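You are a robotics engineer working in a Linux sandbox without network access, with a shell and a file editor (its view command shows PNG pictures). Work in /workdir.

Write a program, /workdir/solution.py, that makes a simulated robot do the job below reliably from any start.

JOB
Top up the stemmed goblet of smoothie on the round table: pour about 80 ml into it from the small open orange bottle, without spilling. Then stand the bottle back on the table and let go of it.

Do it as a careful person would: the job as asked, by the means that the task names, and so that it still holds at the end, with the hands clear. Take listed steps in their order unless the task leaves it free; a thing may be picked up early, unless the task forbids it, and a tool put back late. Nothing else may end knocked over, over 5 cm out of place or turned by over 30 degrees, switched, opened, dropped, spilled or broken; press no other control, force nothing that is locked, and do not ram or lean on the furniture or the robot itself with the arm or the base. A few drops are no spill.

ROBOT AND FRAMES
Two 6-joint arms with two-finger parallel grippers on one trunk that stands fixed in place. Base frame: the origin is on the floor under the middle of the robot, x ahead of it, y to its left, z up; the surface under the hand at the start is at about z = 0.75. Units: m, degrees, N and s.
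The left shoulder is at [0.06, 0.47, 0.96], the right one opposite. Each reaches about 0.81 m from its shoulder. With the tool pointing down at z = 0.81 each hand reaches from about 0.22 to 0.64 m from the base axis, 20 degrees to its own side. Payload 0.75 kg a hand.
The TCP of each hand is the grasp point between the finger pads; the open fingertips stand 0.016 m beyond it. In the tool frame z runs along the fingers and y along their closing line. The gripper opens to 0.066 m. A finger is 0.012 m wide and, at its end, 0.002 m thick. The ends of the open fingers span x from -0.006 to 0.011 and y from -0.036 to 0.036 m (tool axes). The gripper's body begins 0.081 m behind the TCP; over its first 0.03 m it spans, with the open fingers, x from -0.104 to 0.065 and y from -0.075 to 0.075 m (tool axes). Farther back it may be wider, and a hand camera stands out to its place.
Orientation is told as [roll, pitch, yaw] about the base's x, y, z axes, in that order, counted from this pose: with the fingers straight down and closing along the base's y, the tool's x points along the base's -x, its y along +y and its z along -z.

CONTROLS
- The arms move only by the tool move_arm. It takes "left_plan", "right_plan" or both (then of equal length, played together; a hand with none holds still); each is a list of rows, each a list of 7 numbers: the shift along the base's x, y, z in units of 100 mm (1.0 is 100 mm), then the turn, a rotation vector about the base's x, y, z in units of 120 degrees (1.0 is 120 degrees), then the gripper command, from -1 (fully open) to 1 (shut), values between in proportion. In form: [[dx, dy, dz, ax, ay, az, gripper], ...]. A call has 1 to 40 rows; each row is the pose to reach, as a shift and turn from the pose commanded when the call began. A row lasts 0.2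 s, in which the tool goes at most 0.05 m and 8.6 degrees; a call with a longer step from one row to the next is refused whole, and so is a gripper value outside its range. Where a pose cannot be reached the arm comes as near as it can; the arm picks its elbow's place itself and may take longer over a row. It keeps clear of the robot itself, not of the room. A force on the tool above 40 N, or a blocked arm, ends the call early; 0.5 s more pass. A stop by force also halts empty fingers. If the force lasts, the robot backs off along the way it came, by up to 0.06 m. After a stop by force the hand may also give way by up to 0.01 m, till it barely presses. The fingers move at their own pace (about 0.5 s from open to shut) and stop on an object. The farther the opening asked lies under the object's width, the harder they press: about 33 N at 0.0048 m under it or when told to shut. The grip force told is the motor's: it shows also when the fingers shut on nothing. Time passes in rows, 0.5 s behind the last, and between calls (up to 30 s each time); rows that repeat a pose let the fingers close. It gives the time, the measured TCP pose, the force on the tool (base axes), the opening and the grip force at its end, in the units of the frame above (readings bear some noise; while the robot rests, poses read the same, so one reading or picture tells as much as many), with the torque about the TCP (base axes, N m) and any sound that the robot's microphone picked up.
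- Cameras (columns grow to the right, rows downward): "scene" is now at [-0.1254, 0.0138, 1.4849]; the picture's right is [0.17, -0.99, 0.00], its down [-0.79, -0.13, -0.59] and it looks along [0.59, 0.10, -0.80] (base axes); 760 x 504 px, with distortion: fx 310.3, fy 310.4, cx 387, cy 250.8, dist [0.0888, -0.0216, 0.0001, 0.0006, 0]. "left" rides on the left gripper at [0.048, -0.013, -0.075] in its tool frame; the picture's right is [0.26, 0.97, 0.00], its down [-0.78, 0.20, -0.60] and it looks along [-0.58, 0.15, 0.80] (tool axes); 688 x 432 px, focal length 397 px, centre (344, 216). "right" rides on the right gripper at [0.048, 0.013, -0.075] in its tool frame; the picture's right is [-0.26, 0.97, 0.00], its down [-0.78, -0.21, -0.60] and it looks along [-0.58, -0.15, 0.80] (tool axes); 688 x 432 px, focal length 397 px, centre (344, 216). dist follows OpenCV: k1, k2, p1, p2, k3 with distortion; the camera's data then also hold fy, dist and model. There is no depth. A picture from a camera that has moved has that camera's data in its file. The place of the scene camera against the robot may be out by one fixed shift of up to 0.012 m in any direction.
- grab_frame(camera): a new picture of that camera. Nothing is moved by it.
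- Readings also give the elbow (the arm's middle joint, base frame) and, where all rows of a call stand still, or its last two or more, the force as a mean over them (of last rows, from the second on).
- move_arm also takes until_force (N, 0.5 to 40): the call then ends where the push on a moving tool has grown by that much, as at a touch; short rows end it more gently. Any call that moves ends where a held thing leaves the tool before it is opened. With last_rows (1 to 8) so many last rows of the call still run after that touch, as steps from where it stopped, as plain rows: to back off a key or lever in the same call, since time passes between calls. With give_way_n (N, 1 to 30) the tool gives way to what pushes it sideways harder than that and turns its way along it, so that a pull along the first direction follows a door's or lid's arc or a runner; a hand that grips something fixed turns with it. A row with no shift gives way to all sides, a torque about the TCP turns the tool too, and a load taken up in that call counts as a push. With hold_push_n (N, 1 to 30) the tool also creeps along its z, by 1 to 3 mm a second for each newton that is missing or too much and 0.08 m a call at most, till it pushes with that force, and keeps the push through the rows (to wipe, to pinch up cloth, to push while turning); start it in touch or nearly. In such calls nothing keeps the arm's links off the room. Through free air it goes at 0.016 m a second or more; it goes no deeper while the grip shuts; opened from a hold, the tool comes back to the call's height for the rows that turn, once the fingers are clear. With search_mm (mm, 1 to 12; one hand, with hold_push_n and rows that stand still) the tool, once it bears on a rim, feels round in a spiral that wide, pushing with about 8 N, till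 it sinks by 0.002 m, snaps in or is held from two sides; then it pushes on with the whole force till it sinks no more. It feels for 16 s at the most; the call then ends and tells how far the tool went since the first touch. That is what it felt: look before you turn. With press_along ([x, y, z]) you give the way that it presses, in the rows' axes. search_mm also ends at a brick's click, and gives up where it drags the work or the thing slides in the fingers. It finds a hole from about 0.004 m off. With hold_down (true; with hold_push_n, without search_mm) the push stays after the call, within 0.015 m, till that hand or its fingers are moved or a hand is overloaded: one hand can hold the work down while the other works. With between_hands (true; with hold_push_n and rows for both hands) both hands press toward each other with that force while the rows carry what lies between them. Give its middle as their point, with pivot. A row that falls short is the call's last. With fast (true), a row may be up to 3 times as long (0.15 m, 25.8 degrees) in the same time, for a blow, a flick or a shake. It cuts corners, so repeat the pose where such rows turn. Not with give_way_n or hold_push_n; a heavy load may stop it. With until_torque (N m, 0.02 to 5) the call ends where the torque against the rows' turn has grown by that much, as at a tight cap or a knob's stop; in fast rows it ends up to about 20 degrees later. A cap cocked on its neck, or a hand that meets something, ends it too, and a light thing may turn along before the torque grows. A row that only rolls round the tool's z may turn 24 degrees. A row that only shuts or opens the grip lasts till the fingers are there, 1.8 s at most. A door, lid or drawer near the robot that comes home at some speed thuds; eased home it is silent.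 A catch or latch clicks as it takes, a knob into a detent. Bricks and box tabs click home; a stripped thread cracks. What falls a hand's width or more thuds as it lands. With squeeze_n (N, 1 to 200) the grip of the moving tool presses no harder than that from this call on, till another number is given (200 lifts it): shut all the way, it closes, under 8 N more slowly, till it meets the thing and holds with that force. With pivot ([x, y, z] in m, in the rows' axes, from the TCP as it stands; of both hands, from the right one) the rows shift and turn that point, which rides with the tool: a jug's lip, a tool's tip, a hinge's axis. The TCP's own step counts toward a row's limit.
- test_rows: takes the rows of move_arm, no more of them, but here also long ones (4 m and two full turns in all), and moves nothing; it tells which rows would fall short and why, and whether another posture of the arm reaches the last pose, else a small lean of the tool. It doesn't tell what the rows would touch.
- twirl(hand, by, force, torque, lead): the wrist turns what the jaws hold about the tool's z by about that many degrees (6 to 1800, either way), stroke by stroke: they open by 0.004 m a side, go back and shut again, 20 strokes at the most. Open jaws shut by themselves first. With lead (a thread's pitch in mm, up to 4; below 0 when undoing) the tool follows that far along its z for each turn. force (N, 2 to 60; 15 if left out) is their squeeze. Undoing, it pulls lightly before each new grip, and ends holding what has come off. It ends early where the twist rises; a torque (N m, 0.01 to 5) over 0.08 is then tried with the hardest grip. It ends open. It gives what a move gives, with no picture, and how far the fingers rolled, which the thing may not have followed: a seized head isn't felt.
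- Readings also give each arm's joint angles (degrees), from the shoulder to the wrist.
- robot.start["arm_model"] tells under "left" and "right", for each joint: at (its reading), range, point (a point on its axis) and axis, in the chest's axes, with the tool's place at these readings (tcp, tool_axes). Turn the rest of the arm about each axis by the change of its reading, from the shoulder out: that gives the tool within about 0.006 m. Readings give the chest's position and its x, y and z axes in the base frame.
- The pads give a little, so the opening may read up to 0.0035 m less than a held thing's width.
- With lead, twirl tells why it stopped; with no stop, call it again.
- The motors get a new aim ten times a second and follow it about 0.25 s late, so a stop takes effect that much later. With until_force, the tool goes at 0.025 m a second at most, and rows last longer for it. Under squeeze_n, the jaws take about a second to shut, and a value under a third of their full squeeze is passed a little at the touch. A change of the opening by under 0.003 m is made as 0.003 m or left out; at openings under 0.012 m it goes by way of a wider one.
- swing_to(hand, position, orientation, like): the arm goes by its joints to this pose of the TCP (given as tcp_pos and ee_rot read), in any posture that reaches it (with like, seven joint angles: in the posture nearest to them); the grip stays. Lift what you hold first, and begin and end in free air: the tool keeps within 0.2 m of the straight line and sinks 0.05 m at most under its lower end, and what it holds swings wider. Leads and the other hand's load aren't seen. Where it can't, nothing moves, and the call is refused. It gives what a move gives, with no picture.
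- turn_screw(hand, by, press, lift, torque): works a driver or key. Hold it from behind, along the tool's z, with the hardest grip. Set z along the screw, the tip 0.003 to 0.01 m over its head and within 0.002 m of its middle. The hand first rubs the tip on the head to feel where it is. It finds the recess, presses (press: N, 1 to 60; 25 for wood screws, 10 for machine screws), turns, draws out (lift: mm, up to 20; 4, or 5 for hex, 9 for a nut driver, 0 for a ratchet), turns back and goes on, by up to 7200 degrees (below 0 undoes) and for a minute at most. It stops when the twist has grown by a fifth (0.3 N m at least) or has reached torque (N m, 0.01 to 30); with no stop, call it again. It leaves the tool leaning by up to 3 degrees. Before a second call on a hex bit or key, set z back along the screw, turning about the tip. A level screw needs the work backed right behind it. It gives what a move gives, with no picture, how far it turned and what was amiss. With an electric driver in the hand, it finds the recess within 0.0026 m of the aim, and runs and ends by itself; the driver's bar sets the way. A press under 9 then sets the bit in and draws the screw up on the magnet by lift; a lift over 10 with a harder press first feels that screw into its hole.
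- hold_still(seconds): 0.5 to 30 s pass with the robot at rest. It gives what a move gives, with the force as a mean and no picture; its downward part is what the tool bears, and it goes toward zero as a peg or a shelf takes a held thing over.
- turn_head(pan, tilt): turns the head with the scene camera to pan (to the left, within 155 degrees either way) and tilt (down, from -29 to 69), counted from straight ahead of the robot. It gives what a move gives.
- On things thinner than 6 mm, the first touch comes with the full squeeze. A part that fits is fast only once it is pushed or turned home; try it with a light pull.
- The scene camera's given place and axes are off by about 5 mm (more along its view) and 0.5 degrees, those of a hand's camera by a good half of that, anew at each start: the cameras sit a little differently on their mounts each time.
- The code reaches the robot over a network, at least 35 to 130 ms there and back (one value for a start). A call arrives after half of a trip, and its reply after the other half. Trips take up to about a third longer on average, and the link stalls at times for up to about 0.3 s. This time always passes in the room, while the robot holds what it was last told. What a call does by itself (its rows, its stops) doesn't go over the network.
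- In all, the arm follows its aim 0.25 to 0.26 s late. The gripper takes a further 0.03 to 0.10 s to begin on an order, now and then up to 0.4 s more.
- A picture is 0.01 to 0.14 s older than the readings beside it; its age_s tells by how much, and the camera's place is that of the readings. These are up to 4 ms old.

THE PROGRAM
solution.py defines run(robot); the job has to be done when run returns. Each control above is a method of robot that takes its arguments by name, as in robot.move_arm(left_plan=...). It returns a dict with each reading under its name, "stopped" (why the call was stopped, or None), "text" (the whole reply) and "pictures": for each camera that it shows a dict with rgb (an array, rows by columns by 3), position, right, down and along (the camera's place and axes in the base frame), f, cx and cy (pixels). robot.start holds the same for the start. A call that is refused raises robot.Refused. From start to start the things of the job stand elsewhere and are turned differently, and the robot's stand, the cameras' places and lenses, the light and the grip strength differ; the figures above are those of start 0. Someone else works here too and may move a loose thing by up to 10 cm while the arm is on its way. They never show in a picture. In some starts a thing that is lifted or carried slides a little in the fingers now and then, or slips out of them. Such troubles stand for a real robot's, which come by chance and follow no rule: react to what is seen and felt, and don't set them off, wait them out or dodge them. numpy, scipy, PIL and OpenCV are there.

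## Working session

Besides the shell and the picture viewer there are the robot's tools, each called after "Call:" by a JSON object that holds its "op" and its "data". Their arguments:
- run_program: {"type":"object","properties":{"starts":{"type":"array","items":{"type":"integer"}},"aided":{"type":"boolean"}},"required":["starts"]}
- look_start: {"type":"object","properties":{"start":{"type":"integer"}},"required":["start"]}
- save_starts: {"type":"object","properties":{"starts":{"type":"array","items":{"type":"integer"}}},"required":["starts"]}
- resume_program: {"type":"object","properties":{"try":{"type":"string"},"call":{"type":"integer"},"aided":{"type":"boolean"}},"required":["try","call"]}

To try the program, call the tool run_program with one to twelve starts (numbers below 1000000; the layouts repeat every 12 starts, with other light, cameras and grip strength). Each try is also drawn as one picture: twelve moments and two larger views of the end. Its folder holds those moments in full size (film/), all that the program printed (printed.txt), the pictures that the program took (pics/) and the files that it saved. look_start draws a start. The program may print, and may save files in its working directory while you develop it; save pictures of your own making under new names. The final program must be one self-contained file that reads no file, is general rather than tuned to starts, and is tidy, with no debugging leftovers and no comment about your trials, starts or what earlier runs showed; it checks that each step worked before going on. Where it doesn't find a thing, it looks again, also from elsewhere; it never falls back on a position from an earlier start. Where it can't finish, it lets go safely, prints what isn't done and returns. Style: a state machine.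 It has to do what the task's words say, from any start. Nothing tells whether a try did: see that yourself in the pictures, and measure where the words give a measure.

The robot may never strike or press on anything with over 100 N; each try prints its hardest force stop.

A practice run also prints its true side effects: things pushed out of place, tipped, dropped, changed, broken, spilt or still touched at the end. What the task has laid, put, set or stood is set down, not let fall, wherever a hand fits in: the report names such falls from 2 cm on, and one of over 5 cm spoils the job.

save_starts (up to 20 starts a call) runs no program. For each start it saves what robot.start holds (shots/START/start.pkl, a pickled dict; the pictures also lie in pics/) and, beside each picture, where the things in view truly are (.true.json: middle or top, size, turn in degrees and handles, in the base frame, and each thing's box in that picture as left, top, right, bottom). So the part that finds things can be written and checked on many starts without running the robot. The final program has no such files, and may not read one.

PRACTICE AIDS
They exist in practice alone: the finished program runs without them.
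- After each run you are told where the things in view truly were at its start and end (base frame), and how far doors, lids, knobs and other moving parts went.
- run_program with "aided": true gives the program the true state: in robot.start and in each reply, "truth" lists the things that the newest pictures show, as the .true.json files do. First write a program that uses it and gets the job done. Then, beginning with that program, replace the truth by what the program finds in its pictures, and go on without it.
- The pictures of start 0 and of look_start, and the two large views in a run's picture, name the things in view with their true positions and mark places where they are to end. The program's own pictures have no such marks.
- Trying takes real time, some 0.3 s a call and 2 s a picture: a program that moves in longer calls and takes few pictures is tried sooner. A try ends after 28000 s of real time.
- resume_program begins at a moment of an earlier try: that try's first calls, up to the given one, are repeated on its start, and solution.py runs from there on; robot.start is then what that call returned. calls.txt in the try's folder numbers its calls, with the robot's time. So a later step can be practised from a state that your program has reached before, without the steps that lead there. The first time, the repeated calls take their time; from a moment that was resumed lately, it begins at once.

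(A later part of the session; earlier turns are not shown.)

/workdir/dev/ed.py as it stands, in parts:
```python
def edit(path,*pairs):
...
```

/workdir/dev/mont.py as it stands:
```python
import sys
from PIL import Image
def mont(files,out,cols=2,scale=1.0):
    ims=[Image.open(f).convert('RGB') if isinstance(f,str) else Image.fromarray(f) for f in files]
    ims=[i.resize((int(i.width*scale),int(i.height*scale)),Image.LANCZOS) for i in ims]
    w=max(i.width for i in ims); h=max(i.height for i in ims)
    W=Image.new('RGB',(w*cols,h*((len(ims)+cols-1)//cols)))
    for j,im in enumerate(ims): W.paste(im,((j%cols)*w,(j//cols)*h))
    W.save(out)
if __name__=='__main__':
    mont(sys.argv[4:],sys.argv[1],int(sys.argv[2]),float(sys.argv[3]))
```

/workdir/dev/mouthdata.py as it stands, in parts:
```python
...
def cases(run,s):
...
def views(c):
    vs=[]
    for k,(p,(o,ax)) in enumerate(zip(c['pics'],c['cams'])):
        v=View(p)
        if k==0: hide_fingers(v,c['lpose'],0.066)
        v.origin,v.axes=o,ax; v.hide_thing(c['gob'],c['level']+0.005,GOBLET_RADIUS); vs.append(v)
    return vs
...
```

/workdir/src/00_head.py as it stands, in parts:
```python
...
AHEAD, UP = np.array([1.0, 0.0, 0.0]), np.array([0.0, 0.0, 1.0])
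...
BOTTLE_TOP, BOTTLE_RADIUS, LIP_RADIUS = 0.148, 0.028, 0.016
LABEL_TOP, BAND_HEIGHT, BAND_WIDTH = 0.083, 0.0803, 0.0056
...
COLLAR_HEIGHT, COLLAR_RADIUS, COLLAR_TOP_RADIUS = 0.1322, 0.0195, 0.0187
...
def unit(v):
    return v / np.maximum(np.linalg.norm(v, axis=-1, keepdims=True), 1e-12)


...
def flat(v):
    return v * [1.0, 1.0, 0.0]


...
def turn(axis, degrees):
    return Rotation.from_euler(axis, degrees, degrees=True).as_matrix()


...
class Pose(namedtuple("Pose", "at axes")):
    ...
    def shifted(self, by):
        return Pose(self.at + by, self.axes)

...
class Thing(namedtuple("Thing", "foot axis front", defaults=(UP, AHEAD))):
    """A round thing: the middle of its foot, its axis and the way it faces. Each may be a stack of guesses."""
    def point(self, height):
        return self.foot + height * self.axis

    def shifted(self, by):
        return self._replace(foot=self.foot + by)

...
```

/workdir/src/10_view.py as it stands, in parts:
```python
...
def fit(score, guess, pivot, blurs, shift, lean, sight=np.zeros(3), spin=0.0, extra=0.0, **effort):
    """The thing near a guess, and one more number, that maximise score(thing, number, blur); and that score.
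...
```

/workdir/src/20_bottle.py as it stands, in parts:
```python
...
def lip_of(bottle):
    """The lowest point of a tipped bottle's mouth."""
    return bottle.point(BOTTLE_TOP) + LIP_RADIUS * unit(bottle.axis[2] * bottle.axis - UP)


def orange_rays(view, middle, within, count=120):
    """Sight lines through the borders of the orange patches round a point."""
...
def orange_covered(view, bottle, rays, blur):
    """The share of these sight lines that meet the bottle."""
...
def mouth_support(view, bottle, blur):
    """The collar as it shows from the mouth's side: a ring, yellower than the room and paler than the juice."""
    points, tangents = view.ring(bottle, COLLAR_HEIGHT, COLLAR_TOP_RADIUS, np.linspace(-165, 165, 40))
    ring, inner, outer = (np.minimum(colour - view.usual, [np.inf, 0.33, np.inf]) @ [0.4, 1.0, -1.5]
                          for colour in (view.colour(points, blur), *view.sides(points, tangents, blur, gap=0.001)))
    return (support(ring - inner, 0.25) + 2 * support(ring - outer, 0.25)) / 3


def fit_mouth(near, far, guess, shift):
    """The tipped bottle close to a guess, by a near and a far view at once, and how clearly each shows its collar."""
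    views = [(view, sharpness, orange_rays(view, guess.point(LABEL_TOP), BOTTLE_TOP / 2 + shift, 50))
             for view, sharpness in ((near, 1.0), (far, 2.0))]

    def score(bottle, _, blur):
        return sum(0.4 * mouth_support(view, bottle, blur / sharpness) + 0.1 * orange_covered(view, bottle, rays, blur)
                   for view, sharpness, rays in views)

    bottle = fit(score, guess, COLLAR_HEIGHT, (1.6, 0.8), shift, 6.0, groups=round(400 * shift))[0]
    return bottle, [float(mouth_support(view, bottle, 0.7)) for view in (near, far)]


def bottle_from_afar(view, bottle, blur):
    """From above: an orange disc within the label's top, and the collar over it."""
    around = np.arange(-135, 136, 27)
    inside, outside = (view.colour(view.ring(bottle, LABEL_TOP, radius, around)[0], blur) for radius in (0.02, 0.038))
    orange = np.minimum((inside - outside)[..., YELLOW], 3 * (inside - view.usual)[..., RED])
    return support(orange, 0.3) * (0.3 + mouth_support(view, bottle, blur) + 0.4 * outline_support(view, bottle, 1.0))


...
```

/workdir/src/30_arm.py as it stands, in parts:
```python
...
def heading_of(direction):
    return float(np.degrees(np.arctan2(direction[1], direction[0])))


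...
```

```bash
cd /workdir && cat src/40_job.py | head -420
```

```text
# ---------------------------------------------------------------- the job

AMOUNT = 80.0
PARKED = {"left": np.array([0.53, 0.38, 1.1]), "right": np.array([0.5, -0.35, 1.1])}
HEAD_POSES = [(0, 48), (25, 55), (-10, 45)]
LOOKOUT = np.array([0.36, 0.1, 1.15])
CAMERA_UPRIGHT = -165.0  # the left hand's roll
CARRY_Z = 1.07
PLATE_CLEAR_X = 0.205  # a low hand stays this far ahead, off the robot's own base plate
SAFE_TILT, LAST_TILT = 45.0, 105.0
LIP_ABOVE = 0.033  # the least height of the bottle's lip over the goblet's rim
MOST_SETBACKS = 6

# A way to hold the bottle: the opening that it reads, and the stances that lead in to it,
# each as (distance from the bottle's axis, height above its foot, dip).
Hold = namedtuple("Hold", "openings stances")
BY_BODY = Hold((0.042, 0.060), [(0.11, 0.088, 30), (0.065, 0.064, 18), (0.028, 0.059, 14), (-0.003, 0.058, 14)])
BY_NECK = Hold((0.018, 0.045), [(0.115, 0.125, 33), (0.085, 0.125, 33), (0.04, 0.136, 30), (-0.002, 0.136, 30)])


class State(Enum):
    PREPARE, SURVEY, REACH, GRASP, LIFT, CARRY, WATCH, LINE_UP, POUR, MEASURE = range(10)
    BRING_BACK, SET_DOWN, LET_GO, BACK_OFF, WITHDRAW, RECOVER, END = range(10, 17)


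def stance_at(bottle, heading, stance):
    distance, height, dip = stance
    lean = turn_onto(UP, bottle.axis)
    return Pose(bottle.point(height) - distance * lean @ toward(heading), lean @ tool_axes(heading, dip))


def room_beside(spot, heading, thing):
    """How far a thing is from the line along which the hand comes to a spot."""
    offset = flat(thing.foot - spot)
    behind = np.clip(-offset @ toward(heading), 0, 0.3)
    return np.linalg.norm(offset + behind * toward(heading)) - np.interp(behind, [0, 0.06], [0.045, 0.078])


class Job:
    def __init__(self, robot):
        self.robot = robot
        self.left, self.right = Arm(robot, "left"), Arm(robot, "right")
        self.bottle = self.goblet = self.lid = None  # as the scene camera places them
        self.hold, self.heading = BY_BODY, 0.0
        self.standing = None  # the bottle on the table, as the right arm's readings place it
        self.held = None  # the bottle in the right tool's frame, while it is gripped
        self.watched = None  # the goblet as the left arm's readings place it, while that arm watches
        self.clearness = 0.0  # how well the watched goblet fitted its picture at first
        self.misread = np.zeros(3)  # from where the right arm's readings place the lip to where it is seen
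        self.first_level, self.level = None, USUAL_LEVEL
        self.tilt = self.steepest = self.stretch = 0.0
        self.pouring_over = self.stands_free = False
        self.setbacks, self.failed = 0, None

    def run(self):
        state = State.PREPARE
        while state is not State.END:
            try:
                state = getattr(self, state.name.lower())()
            except (Setback, self.robot.Refused) as trouble:
                print(f"{state.name}: {trouble}")
                self.setbacks += 1
                self.failed = self.failed if state is State.RECOVER else state
                state = State.RECOVER if self.setbacks < 2 * MOST_SETBACKS else State.END
        self.report()

    def poured(self):
        return 0.0 if self.first_level is None else volume_between(self.first_level, self.level)

    def report(self):
        print(f"Poured about {self.poured():.0f} ml.")
        if abs(self.poured() - AMOUNT) > 12:
            print(f"Not done: the goblet should have got {AMOUNT:.0f} ml.")
        if not self.stands_free:
            print("Not done: the bottle wasn't seen standing free on the table.")

    # ------------------------------------------------------------ looking and planning

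    def overviews(self):
        """Views of the table: from the head, and if those don't do, from the left hand."""
        for pan, tilt in HEAD_POSES:
            self.robot.turn_head(pan=pan, tilt=tilt)
            yield take_picture(self.robot, "scene")
        self.left.sweep(self.left.outward(LOOKOUT, 10.0, CAMERA_UPRIGHT))
        view = self.left.look()
        self.park_left()
        yield view

    def find_bottle(self, view):
        bottle, quality = find_on_table(lambda thing, blur: bottle_from_afar(view, thing, blur), TABLE_Z)
        return bottle if quality > 0.4 else None

    def find_goblet(self, view):
        goblet, quality = find_on_table(lambda thing, blur: goblet_from_afar(view, thing, self.level, blur), MAT_Z)
        return goblet if quality > 0.37 else None

    def find_lid(self, view, bottle):
        view.hide_thing(bottle, BOTTLE_TOP, BOTTLE_RADIUS)
        view.hide_thing(self.goblet, RIM_HEIGHT, GOBLET_RADIUS)
        lid, quality = find_on_table(lambda thing, blur: lid_from_afar(view, thing, blur), TABLE_Z)
        return lid if quality > 0.3 else None

    def free_heading(self, spot, hold):
        """The easiest heading from which the right hand can work at a spot, or None."""
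        easiest = self.right.heading_to(spot)
        others = [(self.goblet, GOBLET_RADIUS + 0.025)]
        if hold is BY_BODY and self.lid:
            others.append((self.lid, 0.0))
        for heading in easiest + np.array(sorted(range(-42, 43, 3), key=abs)):
            cos, sin, _ = toward(heading)
            rear = spot[0] - max(back * cos + side * sin for back, side in ((0.081, 0.075), (0.19, 0.075), (0.25, 0.03)))
            if ((hold is BY_NECK or rear > PLATE_CLEAR_X)
                    and all(room_beside(spot, heading, thing) > needed for thing, needed in others)):
                return heading
        return None

    def free_spot(self):
        """Where to stand the bottle: where it was, if the hand can hold its body there; else close by."""
        if self.hold is BY_BODY and self.free_heading(self.bottle.foot, BY_BODY) is not None:
            return self.bottle.foot
        shifts = [np.array([x, y, 0]) for x in np.arange(-0.06, 0.15, 0.01) for y in np.arange(-0.12, 0.121, 0.01)]
        for shift in sorted(shifts, key=np.linalg.norm):
            spot = self.bottle.foot + shift
            if all(self.free_heading(spot + 0.025 * toward(side), BY_BODY) is not None for side in range(0, 360, 90)):
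                return spot
        return self.bottle.foot

    def carrying_pose(self, over):
        outward = toward(self.right.heading_to(over)) * min(self.right.span_to(over), 0.72)
        return self.right.outward(flat(self.right.shoulder) + outward + CARRY_Z * UP, 2.0)

    def see_standing(self, shift=0.01):
        self.standing, quality = track_bottle(self.right.look(), self.standing, shift, 3.0, 0.05)
        ahead = self.standing.seen_from(self.right.pose).point(0.06)[2]
        if quality < np.interp(ahead, [0.0, 0.03], [0.25, 0.32]):  # from close by, less of it shows
            raise Setback("the bottle isn't where it was")

    def gripping(self):
        low, high = self.hold.openings
        return low < self.right.opening < high

    def check_grip(self):
        if not self.gripping():
            raise Setback("the bottle isn't in the hand")

    def see_held(self):
        """Check the grip, and follow the bottle if it has slid in the fingers."""
        self.check_grip()
        if self.hold is BY_BODY:
            bottle, quality = track_held(self.right.look(), self.right.pose, self.held)
            if quality > 0.25 and np.linalg.norm(bottle.point(BOTTLE_TOP) - self.held.point(BOTTLE_TOP)) > 0.004:
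                self.held = bottle

    def held_well(self):
        height = -self.held.foot @ self.held.axis
        return height < LABEL_TOP and self.held.point(height)[2] < 0.009 and abs(self.held.axis[2]) < 0.5

    def see_held_well(self):
        self.see_held()
        if not self.held_well():
            raise Setback("the bottle has slid too far in the fingers")

    def see_level(self):
        view = self.left.look()
        level, quality = read_level(view, self.watched)
        if quality < 0.25 or goblet_support(view, self.watched, level, 1.2) < 0.77 * self.clearness:
            raise Setback("the goblet isn't where it was")
        self.level = level
        return view

    def see_lip(self, *shifts):
        """Read the level, and find the bottle's mouth against the goblet. Tells whether it showed clearly."""
        near, far = self.see_level(), take_picture(self.robot, "scene")
        near.anchor(self.watched, self.goblet, RIM_HEIGHT)
        for view in (near, far):
            view.hide_thing(self.goblet, self.level + 0.005, GOBLET_RADIUS)
        read = self.held.carried_by(self.right.pose)
        misread = self.misread
        for shift in shifts:
            seen, qualities = fit_mouth(near, far, read.shifted(misread), shift)
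            misread = seen.point(COLLAR_HEIGHT) - read.point(COLLAR_HEIGHT)
        clear = qualities[0] > 0.17 and qualities[1] > 0.05
        if clear:
            self.misread = misread
        return clear

    def pouring_pose(self, tilt, aside=0.0):
        """The pose that tips the bottle so far, with its lip over the goblet and the hand clear of it."""
        rim = self.goblet.point(RIM_HEIGHT) - self.misread
        heading = self.right.heading_to(rim)
        pose = Pose(np.zeros(3), tool_axes(heading - 7 - 15 * self.stretch, 5.0, -tilt))
        bottle = self.held.carried_by(pose)
        short = np.interp(tilt, [45, 57, 75], [0.024, 0.011, 0.004]) * unit(flat(bottle.axis))
        pose = pose.shifted(-lip_of(bottle) - short - 0.007 * self.stretch * toward(heading))
        corners = pose.at + HAND_CORNERS @ pose.axes.T
        lowest = np.interp(np.linalg.norm(flat(corners), axis=1), [0.04, 0.12], [0.018, -0.16])
        pose = pose.shifted(rim + max(LIP_ABOVE, np.max(lowest - corners[:, 2])) * UP)
        return self.right.to_the_right(pose, aside)

    def judge_stretch(self):
        """A nearly straight arm reads its own friction as a great force. For a far goblet the hand
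        is therefore turned so that the bottle adds to its reach."""
        self.stretch = np.interp(self.right.span_to(self.goblet.foot - self.misread), [0.7, 0.735], [0.0, 1.0])

    def right_bottle(self):
        """Tip the bottle back to where nothing flows."""
        if self.tilt > SAFE_TILT:
            self.tilt = SAFE_TILT
            self.right.nudge(self.pouring_pose(SAFE_TILT).shifted(0.015 * UP), turn_step=7.0)

    def park_left(self):
        self.left.sweep(self.left.aim.shifted(max(1.02 - self.left.aim.at[2], 0) * UP))
        self.left.sweep(self.left.outward(PARKED["left"], -10.0, CAMERA_UPRIGHT))
        self.watched = None

    # ------------------------------------------------------------ the states

    def prepare(self):
        self.right.swing(PARKED["right"], 0.0)
        self.left.swing(PARKED["left"], 0.0)
        self.left.swing(PARKED["left"], -10.0, CAMERA_UPRIGHT)
        self.right.calibrate_camera()
        return State.SURVEY

    def survey(self):
        for pan, tilt in HEAD_POSES:
            self.robot.turn_head(pan=pan, tilt=tilt)
            view = take_picture(self.robot, "scene")
            self.goblet = self.find_goblet(view)
            if self.goblet:
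                view.hide_thing(self.goblet, self.level + 0.005, GOBLET_RADIUS)
                self.bottle = self.find_bottle(view)
                if self.bottle:
                    self.lid = self.find_lid(view, self.bottle)
                    self.stands_free = True
                    return State.END if self.pouring_over else State.REACH
        raise Setback("the bottle and the goblet aren't both seen standing")

    def reach(self):
        for self.hold in (BY_BODY, BY_NECK):
            self.heading = self.free_heading(self.bottle.foot, self.hold)
            if self.heading is not None:
                break
        else:
            raise Setback("there is no room for the hand beside the bottle")
        stance = stance_at(self.bottle, self.heading, self.hold.stances[0])
        self.right.sweep(self.right.outward(flat(stance.at) + 1.02 * UP, 8.0))
        bottle = self.find_bottle(take_picture(self.robot, "scene"))
        if bottle and np.linalg.norm(bottle.foot - self.bottle.foot) > 0.015:
            raise Setback("the bottle has been moved")
        self.right.sweep(stance)
        self.standing, quality = fit_bottle(self.right.look(), self.bottle, [0.065, 0.065, 0.035], 12.0)
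        if quality < 0.38:
            raise Setback("the hand's camera doesn't find the bottle")
        return State.GRASP

    def grasp(self):
        for stance in self.hold.stances[1:]:
            for _ in range(4):
                self.right.settle(stance_at(self.standing, self.heading, stance))
                if self.hold is BY_BODY or stance[0] > 0.06:
                    self.see_standing()
                off = (stance_at(self.standing, self.heading, stance).at - self.right.pose.at) @ self.right.pose.axes
                if np.all(np.abs(off) < [0.005, 0.003, 0.004]):
                    break
            if np.any(np.abs(off) > 0.009):
                raise Setback("the fingers don't line up with the bottle")
        self.stands_free = False
        self.right.set_grip(SHUT)
        self.check_grip()
        if self.hold is BY_BODY:
            self.see_standing(0.006)
        self.held = self.standing.seen_from(self.right.pose)
        return State.LIFT

    def lift(self):
        self.right.settle(self.right.pose.shifted(0.028 * UP), within=0.01)
        if self.hold is BY_NECK:
            self.check_grip()
            return State.SET_DOWN
        self.see_held_well()
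        return State.CARRY

    def carry(self):
        self.right.sweep(self.carrying_pose(self.right.aim.at), 0.035, 6.0)
        self.check_grip()
        self.right.sweep(self.right.to_the_right(self.carrying_pose(self.goblet.foot), 0.17), 0.035, 6.0)
        self.see_held_well()
        return State.WATCH

    def watch(self):
        goblet = self.find_goblet(take_picture(self.robot, "scene"))
        if not goblet:
            raise Setback("the goblet isn't seen")
        moved, self.goblet = np.linalg.norm(goblet.foot - self.goblet.foot) > 0.02, goblet
        if moved:
            return State.CARRY
        self.watched = goblet
        self.left.sweep(self.watching_pose(0.2).shifted(0.06 * UP))
        for distance, shift in ((0.19, 0.07), (0.175, 0.02)):
            self.left.settle(self.watching_pose(distance), within=0.012)
            self.watched, self.clearness = fit_goblet(self.left.look(), self.watched, self.level, shift)
            if self.clearness < 0.35:
                raise Setback("the hand's camera doesn't find the goblet")
        self.see_level()
        return State.LINE_UP

    def watching_pose(self, distance):
        middle = self.watched.point(0.14)
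        return self.left.outward(middle - distance * toward(self.left.heading_to(middle)) + 0.068 * UP,
                                 -18.0, CAMERA_UPRIGHT)

    def line_up(self):
        self.tilt, self.misread = SAFE_TILT, np.zeros(3)
        self.judge_stretch()
        self.right.sweep(self.pouring_pose(SAFE_TILT, 0.085).shifted(0.025 * UP), 0.025, 5.0)
        for aside, shifts in ((0.085, (0.07, 0.015)), (0.035, (0.03, 0.015)), *[(0.0, (0.015,))] * 3):
            self.judge_stretch()
            self.right.settle(self.pouring_pose(SAFE_TILT, aside), within=0.005 + aside / 10)
            self.see_held_well()
            if not self.see_lip(*shifts):
                raise Setback("the bottle's mouth isn't seen")
            if np.linalg.norm(self.pouring_pose(SAFE_TILT).at - self.right.pose.at) < 0.008:
                self.first_level = self.first_level or self.level
                return State.POUR
        raise Setback("the bottle's lip doesn't line up with the goblet")

    def pour(self):
        while self.poured() < AMOUNT - 1 and self.tilt < LAST_TILT:
            if self.tilt < max(56.0, self.steepest - 5):
                self.tilt += 4.0
            else:
                self.tilt += np.clip((AMOUNT - self.poured()) / 28, 0.4, 2.0)
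            self.steepest = max(self.steepest, self.tilt)
            self.right.settle(self.pouring_pose(self.tilt), within=0.006, tries=2)
            self.see_held_well()
            if not (self.see_lip(0.008) or self.see_lip(0.03, 0.015)):
                raise Setback("the bottle's mouth isn't seen")
        return State.MEASURE

    def measure(self):
        self.right_bottle()
        self.right.wait(1.5)
        self.see_level()
        self.pouring_over = self.poured() > AMOUNT - 5 or self.steepest >= LAST_TILT
        return State.BRING_BACK if self.pouring_over else State.POUR

    def leave_goblet(self):
        if self.tilt:
            self.right_bottle()
            self.right.nudge(self.pouring_pose(SAFE_TILT, 0.06).shifted(0.03 * UP))
            self.tilt = 0.0
        self.right.sweep(self.carrying_pose(self.right.aim.at), 0.03, 6.0)
        if self.watched:
            self.park_left()

    def bring_back(self):
        self.leave_goblet()
        self.see_held()
        view = take_picture(self.robot, "scene")
        self.goblet = self.find_goblet(view) or self.goblet
        self.lid = self.find_lid(view, self.held.carried_by(self.right.pose))
        self.right.sweep(self.carrying_pose(self.free_spot()), 0.035, 6.0)
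        return State.SET_DOWN

    def placing_pose(self, above):
        """The pose that holds the bottle upright so far above its spot, however it lies in the hand."""
        axes = stance_at(self.standing, self.heading, self.hold.stances[-1]).axes
        axes = turn_onto(axes @ self.held.axis, self.standing.axis) @ axes
        return Pose(self.standing.point(above) - axes @ self.held.foot, axes)

    def set_down(self):
        spot = self.free_spot()
        heading = self.free_heading(spot, self.hold)
        self.heading = self.heading if heading is None else heading
        self.standing, self.bottle = self.standing.shifted(spot - self.bottle.foot), Thing(spot)
        if self.hold is BY_BODY:
            self.right.sweep(self.placing_pose(0.06), 0.03, 6.0)
        self.see_held()
        self.right.settle(self.placing_pose(0.03), within=0.006)
        stalls = 0
        while stalls < (2 if self.right.pose.at[2] < self.placing_pose(0.012).at[2] else 6):
            before = self.right.pose.at[2]
            self.right.play([self.right.aim.shifted(-0.005 * UP)])
            self.check_grip()
            stalls = stalls + 1 if before - self.right.pose.at[2] < 0.002 else 0
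            if self.right.pose.at[2] < self.placing_pose(-0.03).at[2]:
                raise Setback("the table isn't felt under the bottle")
        return State.LET_GO

    def let_go(self):
        self.standing, self.held = self.held.carried_by(self.right.pose), None
        self.right.play([self.right.aim.shifted(0.006 * UP)])
        self.right.set_grip(OPEN)
        if self.hold is BY_BODY:
            self.see_standing()
        return State.BACK_OFF

    def back_off(self):
        for stance in self.hold.stances[-2::-1]:
            target = stance_at(self.standing, self.heading, stance)
            if (self.right.pose.at - target.at) @ toward(self.heading) > 0.01:
                self.right.settle(target, within=0.008)
        return State.WITHDRAW

    def withdraw(self):
        self.right.sweep(self.carrying_pose(self.right.aim.at))
        self.right.sweep(self.right.outward(PARKED["right"], 0.0))
        return State.SURVEY

    def recover(self):
        """Get clear after a setback, and take the job up again from a state that is known."""
        self.pouring_over |= self.setbacks >= MOST_SETBACKS
        if self.failed in (State.PREPARE, State.SURVEY, State.WITHDRAW):
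            return State.END if self.pouring_over else State.PREPARE
        if self.failed in (State.REACH, State.BACK_OFF):
            return State.WITHDRAW
        if self.failed in (State.GRASP, State.LET_GO):
            self.right.set_grip(OPEN)
            return State.BACK_OFF
```

```bash
cd /workdir && cat src/40_job.py | tail -n +421
```

```text
        if self.failed in (State.LIFT, State.SET_DOWN):
            return State.SET_DOWN if self.gripping() else State.LET_GO
        self.leave_goblet()
        if self.gripping():
            return State.CARRY if self.held_well() and not self.pouring_over else State.BRING_BACK
        print("The bottle has slipped out of the hand.")
        self.held = None
        self.right.set_grip(OPEN)
        return State.WITHDRAW


def run(robot):
    Job(robot).run()
```

```bash
cd /workdir/dev && cat mouthdata.py m2.py v12.py ed.py data.py; ls ../runs | tail -30
```

```text
from data import *
def cases(run,s):
    L=rlog(run,s); out=[]; T={}
    for i,e in enumerate(L):
        for t in e['truth'] or []: T[t['name']]=t
        if 'fit_mouth' in e['notes']:
            b,q,cams,guess=e['notes']['fit_mouth']; J=e['notes']['job']
            gob=Thing(*J['goblet']); held=Thing(*J['held']); pose=rpose(e['r'],'right'); read=held.carried_by(pose)
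            tr=None
            if 'goblet' in T:
                t=np.radians(T['smoothie bottle']['tilt']); a=unit(flat(read.axis))*np.sin(t)+UP*np.cos(t)
                tr=Thing(np.array(T['smoothie bottle']['centre'])-0.074*a-np.array(T['goblet']['centre'])-0.084*UP+gob.point(RIM_HEIGHT),a,read.front)
            out.append(dict(run=run,s=s,pics=[L[i-1]['pic'],e['pic']],cams=cams,gob=gob,level=J['level'],read=read,true=tr,pose=pose,lpose=rpose(e['r'],'left'),opening=e['r']['right_opening'],tilt=J['tilt'],old=Thing(*b),guess=Thing(*guess)))
    return out
def views(c):
    vs=[]
    for k,(p,(o,ax)) in enumerate(zip(c['pics'],c['cams'])):
        v=View(p)
        if k==0: hide_fingers(v,c['lpose'],0.066)
        v.origin,v.axes=o,ax; v.hide_thing(c['gob'],c['level']+0.005,GOBLET_RADIUS); vs.append(v)
    return vs
ALL=[(13,0)]+[(14,s) for s in (1,2,3,4,6,7,8,9,11,20)]
from mouthdata import *
import data
from multiprocessing import Pool
def ring_support(view,bottle,blur):
    points,tangents=view.ring(bottle,COLLAR_HEIGHT,COLLAR_TOP_RADIUS,np.linspace(-165,165,40))
    ring,inner,outer=(np.minimum(c-view.usual,[9,0.33,9])@[WL,1,-1.5] for c in (view.colour(points,blur),*view.sides(points,tangents,blur,gap=0.001)))
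    return (support(ring-inner,0.25)+2*support(ring-outer,0.25))/3
WL=float(sys.argv[2])
def ridge(view,bottle,blur):
    points,tangents=view.ring(bottle,COLLAR_HEIGHT,COLLAR_TOP_RADIUS,np.linspace(-150,150,40))
    beside=np.maximum(*(side@PALE_YELLOW for side in view.sides(points,tangents,blur,gap=0.0008)))
    return support(np.maximum(view.colour(points,blur)@PALE_YELLOW-beside,0),0.3)
def fm(views,guess,shift,lean,W):
    rays=[orange_rays(view,guess.point(LABEL_TOP),BOTTLE_TOP/2+shift,50) for view in views]
    def score(b,_,blur):
        t=0
        for view,seen,w,k in zip(views,rays,W,(1.0,0.5)):
            bl=blur*k
            t=t+sum(x*f() for x,f in zip(w,(lambda:ring_support(view,b,bl),lambda:outline_support(view,b,bl),lambda:shoulder_support(view,b,bl),lambda:orange_covered(view,b,seen,blur))) if x)
        return t/2
    b=fit(score,guess,COLLAR_HEIGHT,eval(sys.argv[3]),shift,lean,groups=24 if shift>0.02 else 6)[0]
    return b,[float(ring_support(v,b,0.7)) for v in views]
W=eval(sys.argv[1])
def job(rs):
    C=cases(*rs); out=[]; rng=np.random.default_rng(rs[1])
    for i in sorted(set([0,1,2,len(C)//4,len(C)//2,3*len(C)//4,len(C)-1])):
        if i>=len(C): continue
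        c=C[i]; tr=c['true']
        g=c['read'] if i==0 else c['read'].shifted(tr.point(COLLAR_HEIGHT)-c['read'].point(COLLAR_HEIGHT)+rng.uniform(-.005,.005,3))
        b,q=fm(views(c),g,0.06 if i==0 else 0.015,6.0,W); M=turn('z',heading_of(tr.axis))
        out.append((i,(b.point(COLLAR_HEIGHT)-tr.point(COLLAR_HEIGHT))@M*1000,q,tuple(b)))
    return out
if __name__=='__main__':
    R=Pool(2).map(job,ALL); ims=[]
    for rs,o in zip(ALL,R):
        print(rs,' | '.join('%3.0f %3.0f %3.0f q%2.0f %2.0f'%(*e,q[0]*100,q[1]*100) for i,e,q,b in o))
    pickle.dump(R,open('/tmp/m2.pkl','wb'))
from mouthdata import *
ims=[]
for run,s,i in eval(sys.argv[1]):
    c=cases(run,s)[i]; b=c['old']
    for v,p,k in zip(views(c),c['pics'],(1.6,5)):
        im=big(p['rgb'],k); draw(im,v,v.ring(b,.1322,.018,np.arange(0,360,15))[0],(255,0,255),k)
        if c['true']: draw(im,v,v.ring(c['true'],.1322,.018,np.arange(0,360,30))[0],(0,255,0),k)
        im=crop(im,v,(c['true'] or b).point(.115),280,280,k); cv2.putText(im,f'{s}/{i}',(3,15),0,.5,(255,255,255)); ims.append(im)
for run,s in eval(sys.argv[2]):
    L=rlog(run,s); e=[e for e in L if e['cam']=='scene'][-1]; v=View(e['pic']); ims.append(crop(big(e['pic']['rgb'],5),v,np.array(e['truth'][0]['centre']) if 0 else next(np.array(t['centre']) for t in e['truth'] if 'bottle' in t['name']),280,280,5))
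mont(ims,'/tmp/a.png',6,1)
def edit(path,*pairs):
    s=open(path).read()
    for a,b in pairs:
        if isinstance(a,tuple):
            i=s.index(a[0]); j=s.index(a[1],i); s=s[:i]+b+s[j:]
        else:
            assert s.count(a)==1,(a,s.count(a)); s=s.replace(a,b)
    open(path,'w').write(s)
import pickle, glob, numpy as np, sys
sys.path.insert(0,'/workdir/dev'); sys.path.insert(0,'/workdir')
from mont import mont
np.set_printoptions(suppress=True,precision=1,linewidth=200)
def log(s): return pickle.load(open(f'/workdir/runs/{9 if s<12 else 10:03d}_start{s}/log.pkl','rb'))
def get(L,cam,tag): return next(e for e in L if e['cam']==cam and e['tag']==tag)
def truth(L,name):
    for e in L:
        for t in e['truth']:
            if t['name']==name: return np.array(t['centre'])
import cv2, time
for _f in sorted(glob.glob('/workdir/src/*.py')): exec(compile(open(_f).read(),_f,'exec'))
def rpose(r,h): return Pose(np.array(r[h+'_tcp_pos']),turn('xyz',r[h+'_ee_rot'])@FINGERS_DOWN)
def draw(im,view,P,c=(0,255,0),k=1):
    for u in view.pixels(P).reshape(-1,2):
        if np.all(np.abs(u)<5000): cv2.circle(im,tuple(int(round(x)) for x in ((u+.5)*k-.5)),1,c,-1)
def draw_bottle(im,view,b,k=1,c=(0,255,0)):
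    h=np.linspace(0.005,0.146,24); draw(im,view,view.flanks(b,h,np.interp(h,BOTTLE_HEIGHTS,BOTTLE_RADII))[0],c,k)
    for hh,r in ((LABEL_TOP,0.028),(COLLAR_HEIGHT,COLLAR_RADIUS),(0.148,0.0165)): draw(im,view,view.ring(b,hh,r,np.linspace(-90,90,12))[0],(0,100,255),k)
def draw_label(im,view,b,spin,k=1):
    for l,r,lo,hi in LABEL_PANELS:
        for a,h in [(a,h) for a in np.linspace(l,r,12) for h in (lo,hi)]+[(a,h) for a in (l,r) for h in np.arange(lo,hi,0.004)]:
            if np.cos(np.radians(a-spin))>0.3: draw(im,view,view.ring(b,h,0.028,np.array([a-spin]))[0],(255,0,255),k)
def rlog(run,s): return pickle.load(open(f'/workdir/runs/{run:03d}_start{s}/log.pkl','rb'))
def draw_goblet(im,view,g,level,k=1):
    h=np.linspace(0.05,0.168,30); draw(im,view,view.flanks(g,h,bowl_radius(h))[0],(0,255,0),k)
    for hh,r in ((RIM_HEIGHT,RIM_RADIUS),(0.002,FOOT_RADIUS),(level,bowl_radius(level)-BOWL_WALL)): draw(im,view,view.ring(g,hh,r,np.arange(0,360,15))[0],(0,60,255),k)
def crop(im,view,p,w,h,k=1):
    u=((view.pixels(p)+.5)*k).astype(int); im=cv2.copyMakeBorder(im,h,h,w,w,0); u=np.clip(u,0,[im.shape[1]-2*w,im.shape[0]-2*h])
    return np.ascontiguousarray(im[u[1]+h-h//2:u[1]+h+h//2,u[0]+w-w//2:u[0]+w+w//2])
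def big(im,k): return cv2.resize(im,None,fx=k,fy=k,interpolation=cv2.INTER_CUBIC)
014_start8
014_start9
015_start3
015_start5
015_start8
015_start9
016_start9
017_start9
018_start3
019_start3
020_start5
021_start5
022_start8
023_start8
024_start12
024_start13
024_start14
024_start15
024_start16
024_start17
024_start18
024_start19
024_start20
024_start21
024_start22
024_start8
025_start20
025_start6
025_start8
025_start9
```

```bash
cd /workdir/dev && cat spy.py trace.py s1.py; df -h /workdir | tail -1
```

```text
# ---- development only
import pickle as _pickle, time as _time, traceback as _tb
np.set_printoptions(suppress=True, precision=1, linewidth=200)
LOG = []
class Spy:
    def __init__(s, robot):
        s._r = robot; s.start = robot.start; s.Refused = robot.Refused; s.last = robot.start; s.truth = {}; s.tag = ''; s.calls=[]
        s._t(robot.start)
    def _t(s, r):
        for t in r.get('truth') or []: s.truth[t['name']] = t
    def __getattr__(s, name):
        f = getattr(s._r, name)
        def call(**kw):
            r = f(**kw); s._t(r)
            if name == 'grab_frame':
                c = kw['camera']
                LOG.append(dict(tag=s.tag, cam=c, pic=r['pictures'][c], truth=r.get('truth'), r={k: v for k, v in s.last.items() if k not in ('pictures','arm_model')}, notes={}))
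            elif 'clock' in r:
                s.last = r; s.calls.append((s.tag,name,kw,{k: v for k, v in r.items() if k != 'pictures'}))
                odd = [(k, v) for k, v in r.items() if 'sound' in k or 'hear' in k or 'reach' in k]
                if odd or r['stopped']: print('!!', s.tag, name, r['stopped'], odd)
            return r
        return call
_run = run
def run(robot):
    spy = Spy(robot)
    try: _run(spy)
    except Exception: print(_tb.format_exc())
    finally:
        _pickle.dump(LOG, open('log.pkl', 'wb')); _pickle.dump(spy.calls, open('calls.pkl', 'wb'))
# ---- development only: tracing
TR=[]
def say(*a): TR.append(' '.join(str(x) for x in a))
SPY=[None]; JOB=[None]; Q=[]
def _wrapf(name):
    f=globals()[name]
    def g(*a,**k):
        r=f(*a,**k); Q.append(np.round(r[-1],2).tolist())
        if LOG: LOG[-1]['notes'][name]=(tuple(r[0]) if isinstance(r[0],Thing) else r[0],r[-1],[(v.origin.copy(),v.axes.copy()) for v in a if isinstance(v,View)],next((tuple(x) for x in a if isinstance(x,Thing)),None))
        return r
    globals()[name]=g
for _n in ('find_on_table','track_bottle','track_held','fit_goblet','read_level','fit_mouth'): _wrapf(_n)
def _true_lip(j):
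    T=j.robot.truth
    if 'goblet' not in T: return None
    b=j.held.carried_by(j.right.pose); t=np.radians(T['smoothie bottle']['tilt']); a=unit(flat(b.axis))*np.sin(t)+UP*np.cos(t)
    return Thing(np.array(T['smoothie bottle']['centre'])-0.074*a-np.array(T['goblet']['centre'])-0.084*UP,a)
CHEAT=False
def _wrapm(name):
    f=getattr(Job,name)
    def g(j,*a,**k):
        state=name.upper() in State.__members__
        if state: j.robot.tag=name; say('==',name,j.robot.last['clock'])
        n=len(Q)
        try: return f(j,*a,**k)
        finally:
            R=j.right; q=Q[n:]; del Q[n:]; T=j.robot.truth.get('smoothie bottle'); tt=(T['centre'],T['tilt']) if T else ''
            if LOG: LOG[-1]['notes']['job']={k:(tuple(v) if isinstance(v,tuple) else v) for k,v in vars(j).items() if k not in('robot','left','right','failed') and not isinstance(v,View)}
            if name=='see_standing':
                t=j.standing.seen_from(R.pose); say(' stand',j.standing.point(.058)*1000,np.degrees(j.standing.axis[:2]),'tool',t.point(.058)*1000,q[-1:],tt)
            elif name=='see_held' and j.held: say(' held',j.held.point(.058)*1000,np.degrees(j.held.axis[1:]),q[-1:],R.opening,tt)
            elif name=='see_lip' and j.held:
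                b=j.held.carried_by(R.pose).shifted(j.misread); M=turn('z',heading_of(b.axis)); tr=_true_lip(j)
                say(' lip t',j.robot.last['clock'],'tilt',round(j.tilt,1),round(angle_between(b.axis,UP),1),'ml',round(j.poured(),1),'seen',(lip_of(b)-j.goblet.point(RIM_HEIGHT))@M*1000,'true',lip_of(tr)@M*1000 if tr else '','mis',j.misread@M*1000,q[-1:])
                if CHEAT: j.misread=j.misread+lip_of(tr)-lip_of(b)+j.goblet.point(RIM_HEIGHT)
            elif state and q: say(' q',q, *( [j.bottle.foot*1000,j.goblet.foot*1000,j.lid and j.lid.foot*1000] if name=='survey' and j.bottle and j.goblet else [j.heading,j.hold.openings] if name=='reach' else [round(j.level*1000,1)]))
    setattr(Job,name,g)
for _n in [s.name.lower() for s in State if hasattr(Job,s.name.lower())]+['see_standing','see_held','see_lip']: _wrapm(_n)
_run2=run
def run(robot):
    try: _run2(robot)
    finally: open('trace.txt','w').write('\n'.join(TR)+'\n')
from data import *
ims=[]
for s in range(24):
    L=log(s); e=get(L,'scene','survey'); v=View(e['pic']); t=time.time()
    b,qb=find_on_table(lambda t,bl:bottle_from_afar(v,t,bl),.75); g,qg=find_on_table(lambda t,bl:goblet_from_afar(v,t,.089,bl),.752)
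    def hide(t,h,r): v.hide(np.vstack([v.ring(t,x,r,np.arange(0,360,30))[0] for x in (0,h)]))
    hide(b,.148,.028); hide(g,.17,.041); l,ql=find_on_table(lambda t,bl:lid_from_afar(v,t,bl),.75); t=time.time()-t
    v.hidden[:]=0; h0=v.hidden.copy(); hide(b,.148,.028); b2,qb2=find_on_table(lambda t,bl:bottle_from_afar(v,t,bl),.75)
    v.hidden[:]=h0; hide(g,.17,.041); g2,qg2=find_on_table(lambda t,bl:goblet_from_afar(v,t,.089,bl),.752)
    print(s,*[f"{(x.foot-truth(L,n))[:2]*1000} {q:.2f}" for x,n,q in ((b,'smoothie bottle',qb),(g,'goblet',qg),(l,'lid',ql))],f'second {qb2:.2f} {qg2:.2f} {t:.1f}s')
/dev/vda        252G  5.8G   76G   8% /
```

```bash
cd /workdir/dev && cat > m3.py <<'E'
from mouthdata import *
from multiprocessing import Pool
TW=float(sys.argv[1]); PEN=float(sys.argv[2])
def swung(thing,degrees,centre):
    spin=np.radians(degrees)*UP
    return Thing(thing.foot+np.cross(spin,thing.foot-centre),unit(thing.axis+np.cross(spin,thing.axis)),thing.front)
def fm(near,far,gob,guess,shift):
    nr,fr=(orange_rays(v,guess.point(LABEL_TOP),BOTTLE_TOP/2+shift,50) for v in (near,far))
    def one(view,b,rays,blur,k): return 0.4*mouth_support(view,b,blur/k)+0.1*orange_covered(view,b,rays,blur)
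    def score(b,tw,blur):
        return one(near,swung(b,tw,gob.foot),nr,blur,1)+one(far,b,fr,blur,2)-PEN*(tw[:,0,0]/8)**2
    b,tw,_=fit(score,guess,COLLAR_HEIGHT,(1.6,0.8),shift,6.0,extra=TW,groups=round(400*shift))
    return b,tw,[float(mouth_support(near,swung(b,tw,gob.foot),.7)),float(mouth_support(far,b,.7))]
def job(rs):
    C=cases(*rs); out=[]
    for i in range(len(C)):
        c=C[i]; tr=c['true']
        if tr is None: continue
        d=np.linalg.norm(flat(lip_of(tr)-c['gob'].foot))
        first=np.allclose(c['guess'].foot,c['read'].foot) or i==0
        if c['tilt']>45 or i>3: continue
        vs=views(c); mis=np.zeros(3) if i==0 or d>.07 else tr.point(COLLAR_HEIGHT)-c['read'].point(COLLAR_HEIGHT)+np.random.default_rng(i).uniform(-.008,.008,3)
        for sh in ((.07,.015) if i==0 or d>.07 else (.03,.015)):
            b,tw,q=fm(*vs,c['gob'],c['read'].shifted(mis),sh); mis=b.point(COLLAR_HEIGHT)-c['read'].point(COLLAR_HEIGHT)
        M=turn('z',heading_of(tr.axis))
        out.append((d,(b.point(COLLAR_HEIGHT)-tr.point(COLLAR_HEIGHT))@M*1000,tw,q))
    return out
ALL=ALL+[(24,s) for s in (8,20,12,13,14,15,16,17,18,19,21,22)]
if __name__=='__main__':
    R=Pool(2).map(job,ALL,1)
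    for rs,o in zip(ALL,R):
        print('%2d/%2d'%rs,' | '.join('d%3.0f: %3.0f %3.0f %3.0f t%3.0f q%2.0f %2.0f'%(d*1000,*e,tw,q[0]*100,q[1]*100) for d,e,tw,q in o))
E
export OMP_NUM_THREADS=1; time python3 m3.py 0 0; time python3 m3.py 10 0.005
```

```text
13/ 0 d 77:   2   1   2 t  0 q42 20 | d 41:   2   1   3 t  0 q39 17 | d 19:   2   1   2 t  0 q42 17
14/ 1 d107:  -8  -6  -3 t  0 q 8 31 | d 41:  -3  -4   0 t  0 q28 31 | d 20:  -1  -3   2 t  0 q30 31
14/ 2 d 83:   8   2   2 t  0 q39 14 | d 38:   5  -0   3 t  0 q43 29 | d 21:   4  -1   2 t  0 q41 30
14/ 3 d 86:  13  -3  -2 t -0 q44 16 | d 40:  -3   0  -1 t  0 q43 19 | d 23:  -1   2  -0 t -0 q42 20
14/ 4 d 62:   3   1   1 t  0 q45 31 | d 39:   3   1   0 t -0 q45 37 | d 21:   2   1   0 t  0 q45 37
14/ 6 d 77:   5   4   2 t -0 q40 27 | d 42:   5   3   2 t  0 q41 33 | d 19:   3   2   2 t -0 q38 39
14/ 7 d 72:   1  -3   1 t -0 q38 29 | d 40:   3  -0   1 t -0 q38 33 | d 21:   5   1   1 t -0 q41 33
14/ 8 d113:   1   9  -1 t  0 q42 12 | d 43:   0   8  -1 t -0 q39 29
14/ 9 d 28:   5   4   0 t  0 q44 31 | d 41:   5   5  -0 t -0 q45 36 | d 18:   4   3  -1 t  0 q46 35
14/11 d 81:   1  -3  -1 t -0 q43 27 | d 39:   2  -1  -0 t  0 q40 36 | d 22:   2  -1   0 t -0 q42 27
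14/20 d 85:   2  -1  -1 t -0 q39 21 | d 41:   4  -2  -1 t -0 q41 25 | d 21:   6  -4  -3 t  0 q30 23
24/ 8 d134:   2   2  -2 t  0 q37 24 | d 62:   0  -1  -1 t  0 q37 28 | d 27:   0  -3  -0 t  0 q39 32 | d 26:  -0  -3   0 t  0 q40 32
24/20 d117:   5   1  -2 t -0 q41 24 | d 66:   2  -1  -1 t -0 q36 23 | d 28:   1  -2   1 t -0 q46 30
24/12 d116:   3   5   1 t -0 q43 26 | d 62:   5   1   1 t -0 q41 31 | d 29:   2   1   3 t  0 q42 26
24/13 d132:  -0 -15   1 t -0 q43  6 | d 63:   4  -9   2 t -0 q45 10 | d 28:   3  -6   2 t  0 q41 18
24/14 d124:   8   5   3 t -0 q40 11 | d 68:   5   1   2 t -0 q44 20 | d 31:   4   0   2 t  0 q44 29
24/15 d129:  26  -6   2 t  0 q38  8 | d 86:   0   0  -1 t  0 q10 44 | d127:  24  -5   2 t  0 q43  6 | d 84:  -2  -4  -1 t  0 q15 37
24/16 d 92:   6   2  -0 t -0 q50 25 | d 69:   5   1  -1 t -0 q49 36 | d 29:   4   1  -0 t -0 q48 40
24/17 d112:  -1  -4   2 t -0 q37 28 | d 59:   1  -2   2 t  0 q42 32 | d 26:   1  -1   3 t -0 q41 30
24/18 d122:   6   4   2 t  0 q45 27 | d 64:   3   2   2 t -0 q47 40 | d 28:   3   0   1 t -0 q46 39
24/19 d106:   2  -4  -0 t -0 q40 18 | d 64:  -1   0  -1 t -0 q36 39 | d 23:   3   2   1 t  0 q37 33
24/21 d 61:   6   7  -0 t -0 q49 25 | d 69:   7   8  -1 t  0 q42 35 | d 31:   5   8  -0 t  0 q47 29
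24/22 d134: -11 -11  -8 t -0 q 6 43 | d135:  -1   2   3 t -0 q 9 44 | d135: -22 -24 -22 t -0 q 4 43 | d133:  -0   3   3 t -0 q 9 46
13/ 0 d 77:   4   3   2 t  2 q43 24 | d 41:   3   4   3 t  3 q40 20 | d 19:   3   3   2 t  4 q43 22
14/ 1 d107:  -2  -0   2 t  5 q35 32 | d 41:   1  -0   3 t  5 q36 34 | d 20:   2   0   2 t  5 q38 34
14/ 2 d 83:   2  -3   2 t -3 q39 25 | d 38:   4  -1   3 t -1 q43 29 | d 21:   4  -1   2 t  1 q41 30
14/ 3 d 86:  -2   0  -2 t  4 q43 17 | d 40:   2   8  -0 t  7 q48 25 | d 23:  -0   7  -0 t  6 q44 25
14/ 4 d 62:   2   0   0 t -1 q45 32 | d 39:   3   2   0 t  0 q45 37 | d 21:   2   2   0 t  2 q46 38
14/ 6 d 77:   4   2   2 t -1 q40 27 | d 42:   5   2   2 t -0 q41 33 | d 19:   3   2   2 t -0 q38 39
14/ 7 d 72:   3   2   1 t  3 q39 35 | d 40:   4   2   1 t  2 q39 36 | d 21:   6   2   1 t  3 q41 34
14/ 8 d113:   3  12  -1 t  1 q41 14 | d 43:   0   8  -0 t  1 q40 29
14/ 9 d 28:   4   3  -0 t -2 q44 32 | d 41:   4   3  -0 t -2 q45 37 | d 18:   3   3  -1 t -1 q46 36
14/11 d 81:   1  -3  -1 t -0 q43 28 | d 39:   2  -0  -0 t  1 q40 37 | d 22:   3   0   0 t  2 q41 29
14/20 d 85:   1  -8  -1 t -4 q39 28 | d 41:   2  -5  -1 t -4 q42 29 | d 21:   4  -6   0 t -3 q41 30
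24/ 8 d134:   1  -3  -2 t -2 q38 27 | d 62:   0  -1  -1 t  0 q37 28 | d 27:   0  -3  -0 t  0 q39 32 | d 26:  -0  -4   0 t -1 q40 32
24/20 d117:   1  -8  -2 t -4 q41 28 | d 66:   3  -5  -1 t -3 q34 32 | d 28:   3  -4   1 t -2 q44 33
24/12 d116:   4   5   1 t  0 q43 27 | d 62:   7   3   2 t  2 q44 38 | d 29:   5   3   3 t  4 q44 30
24/13 d132:   7  -2   1 t  5 q43 20 | d 63:   9   1   2 t  8 q46 22 | d 28:   5  -0   2 t  8 q42 23
24/14 d124:   4  -2   2 t -3 q39 25 | d 68:   2  -2   2 t -3 q43 27 | d 31:   3  -1   2 t -2 q44 31
24/15 d129:   6   4   2 t  6 q37 24 | d 86:   5   4   3 t  6 q41 42 | d127:   7   6   4 t  7 q41 22 | d 84:   6   4   3 t  6 q39 41
24/16 d 92:   6   2  -0 t -0 q50 25 | d 69:   5   1  -1 t  0 q49 35 | d 29:   4   1  -0 t  1 q49 40
24/17 d112:   2   0   3 t  2 q41 31 | d 59:   3   0   2 t  2 q44 37 | d 26:   2   1   3 t  3 q42 32
24/18 d122:   5   3   2 t -1 q44 27 | d 64:   3   2   2 t  0 q47 40 | d 28:   4   3   1 t  3 q46 42
24/19 d106:   3   3   0 t  4 q41 33 | d 64:   2   3   1 t  3 q36 37 | d 23:   5   4   1 t  3 q38 36
24/21 d 61:   5   4   0 t -2 q49 25 | d 69:   6   7  -1 t -1 q44 36 | d 31:   5   7  -0 t -1 q46 29
24/22 d134:   0   2   2 t  7 q37 43 | d135:   2   4   4 t  8 q42 45 | d135:   1   4   2 t  8 q37 43 | d133:   1   3   3 t  8 q37 46
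real	1m37.031s
user	1m46.716s
sys	0m3.249s

real	1m39.516s
user	1m46.930s
sys	0m3.268s
```

```bash
cd /workdir/dev && python3 - <<'E'
from ed import edit
edit('../src/20_bottle.py',(('def fit_mouth(','def bottle_from_afar'),'''def fit_mouth(near, far, anchor, guess, shift):
    """The tipped bottle close to a guess, by a near and a far view at once, and how clearly each shows its collar.
    The two cameras agree on the upright line through anchor, but may be turned against each other about it."""
    rays = [orange_rays(view, guess.point(LABEL_TOP), BOTTLE_TOP / 2 + shift, 50) for view in (near, far)]

    def skewed(bottle, skew):
        spin = np.radians(skew) * UP
        return Thing(bottle.foot + np.cross(spin, bottle.foot - anchor), unit(bottle.axis + np.cross(spin, bottle.axis)))

    def score(bottle, skew, blur):
        close = skewed(bottle, skew)
        return (0.4 * (mouth_support(near, close, blur) + mouth_support(far, bottle, blur / 2))
                + 0.1 * (orange_covered(near, close, rays[0], blur) + orange_covered(far, bottle, rays[1], blur))
                - 1e-4 * skew[:, 0, 0] ** 2)

    bottle, skew, _ = fit(score, guess, COLLAR_HEIGHT, (1.6, 0.8), shift, 6.0, extra=12.0, groups=round(400 * shift))
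    return bottle, (float(mouth_support(near, skewed(bottle, skew), 0.7)), float(mouth_support(far, bottle, 0.7)))


'''))
edit('../src/40_job.py',("fit_mouth(near, far, read.shifted(misread), shift)","fit_mouth(near, far, self.goblet.foot, read.shifted(misread), shift)"))
E
cat > m4.py <<'E'
from mouthdata import *
from multiprocessing import Pool
def job(rs):
    C=cases(*rs); out=[]; mis=np.zeros(3)
    for i,c in enumerate(C):
        tr=c['true']
        d=np.linalg.norm(flat(lip_of(tr)-c['gob'].foot)); vs=views(c)
        if i==0 or d>.1: mis=np.zeros(3)
        for sh in ((.07,.015) if i==0 or d>.1 else (.03,.015) if i==1 else (.015,) if c['tilt']==45 else (.008,)):
            b,q=fit_mouth(*vs,c['gob'].foot,c['read'].shifted(mis),sh); mis=b.point(COLLAR_HEIGHT)-c['read'].point(COLLAR_HEIGHT)
        M=turn('z',heading_of(tr.axis))
        out.append([c['tilt'],*((b.point(COLLAR_HEIGHT)-tr.point(COLLAR_HEIGHT))@M*1000),q[0]*100,q[1]*100])
    return np.array(out)
ALL=ALL+[(24,s) for s in (8,20,12,13,14,15,16,17,18,19,21,22)]
if __name__=='__main__':
    np.set_printoptions(precision=0)
    R=Pool(2).map(job,ALL,1)
    for rs,o in zip(ALL,R):
        p=o[o[:,0]>45]
        print('%2d/%2d'%rs,o[0,1:],*( [len(p),'min',p.min(0)[1:],'max',p.max(0)[1:4],'med',np.median(p,0)[4:]] if len(p) else []))
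E
export OMP_NUM_THREADS=1; time python3 m4.py
```

```text
13/ 0 [ 4.  3.  2. 43. 24.] 17 min [ 1.  0.  1. 33. 15.] max [3. 5. 2.] med [40. 21.]
14/ 1 [-2. -0.  2. 35. 32.] 18 min [-1. -2. -0. 27. 30.] max [3. 3. 2.] med [34. 38.]
14/ 2 [ 2. -3.  2. 39. 25.] 17 min [ 2. -4.  1. 24. 29.] max [ 5. -0.  3.] med [33. 39.]
14/ 3 [-2.  0. -2. 44. 16.] 24 min [-3. -4. -2. 35. 16.] max [3. 5. 0.] med [45. 20.]
14/ 4 [ 2.  0.  0. 44. 32.] 17 min [ 1. -0. -0. 31. 27.] max [4. 2. 1.] med [39. 38.]
14/ 6 [ 4.  2.  2. 40. 27.] 20 min [ 2. -2. -0. 26. 26.] max [5. 2. 2.] med [32. 33.]
14/ 7 [ 3.  2.  1. 39. 35.] 19 min [ 3.  1. -0. 30. 27.] max [7. 4. 2.] med [34. 33.]
14/ 8 [ 3. 12. -1. 42. 14.]
14/ 9 [ 4.  3. -0. 44. 32.] 17 min [ 2.  3. -1. 35. 26.] max [5. 6. 1.] med [38. 32.]
14/11 [ 1. -3. -1. 43. 28.] 19 min [ 2. -3. -1. 31. 27.] max [3. 0. 1.] med [38. 30.]
14/20 [ 1. -8. -1. 39. 28.] 22 min [  2. -10.  -1.  32.  18.] max [ 9. -3.  2.] med [38. 26.]
24/ 8 [ 1. -3. -2. 38. 27.] 23 min [-2. -9. -2. 20. 23.] max [ 2. -3.  0.] med [34. 29.]
24/20 [ 1. -8. -2. 41. 28.] 25 min [-1. -9. -4. 17. 20.] max [ 5. -2.  3.] med [28. 26.]
24/12 [ 4.  5.  1. 43. 27.] 19 min [ 2.  3.  1. 41. 21.] max [5. 5. 3.] med [47. 27.]
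24/13 [ 8. -3.  1. 43. 20.] 19 min [ 3. -4.  0. 31. 19.] max [6. 1. 3.] med [38. 30.]
24/14 [ 4. -2.  2. 39. 25.] 21 min [ 3. -1.  1. 31. 27.] max [7. 2. 2.] med [38. 37.]
24/15 [ 6.  4.  2. 37. 24.] 24 min [ 2. -1.  0. 32. 24.] max [6. 4. 3.] med [40. 26.]
24/16 [ 6.  2. -0. 50. 25.] 21 min [ 1.  0. -1. 33. 34.] max [4. 2. 1.] med [39. 40.]
24/17 [ 2.  0.  3. 41. 31.] 22 min [ 1. -2.  0. 32. 28.] max [3. 1. 2.] med [36. 34.]
24/18 [ 6.  3.  2. 45. 27.] 21 min [ 3. -1.  0. 31. 31.] max [6. 4. 2.] med [39. 38.]
24/19 [ 3.  3.  0. 41. 34.] 20 min [ 2.  3. -0. 30. 29.] max [5. 5. 2.] med [33. 35.]
24/21 [ 5.  4. -0. 49. 25.] 15 min [ 4.  7. -1. 33. 24.] max [5. 9. 1.] med [42. 28.]
24/22 [ 0.  2.  2. 37. 43.]
real	2m30.077s
user	3m13.627s
sys	0m3.059s
```

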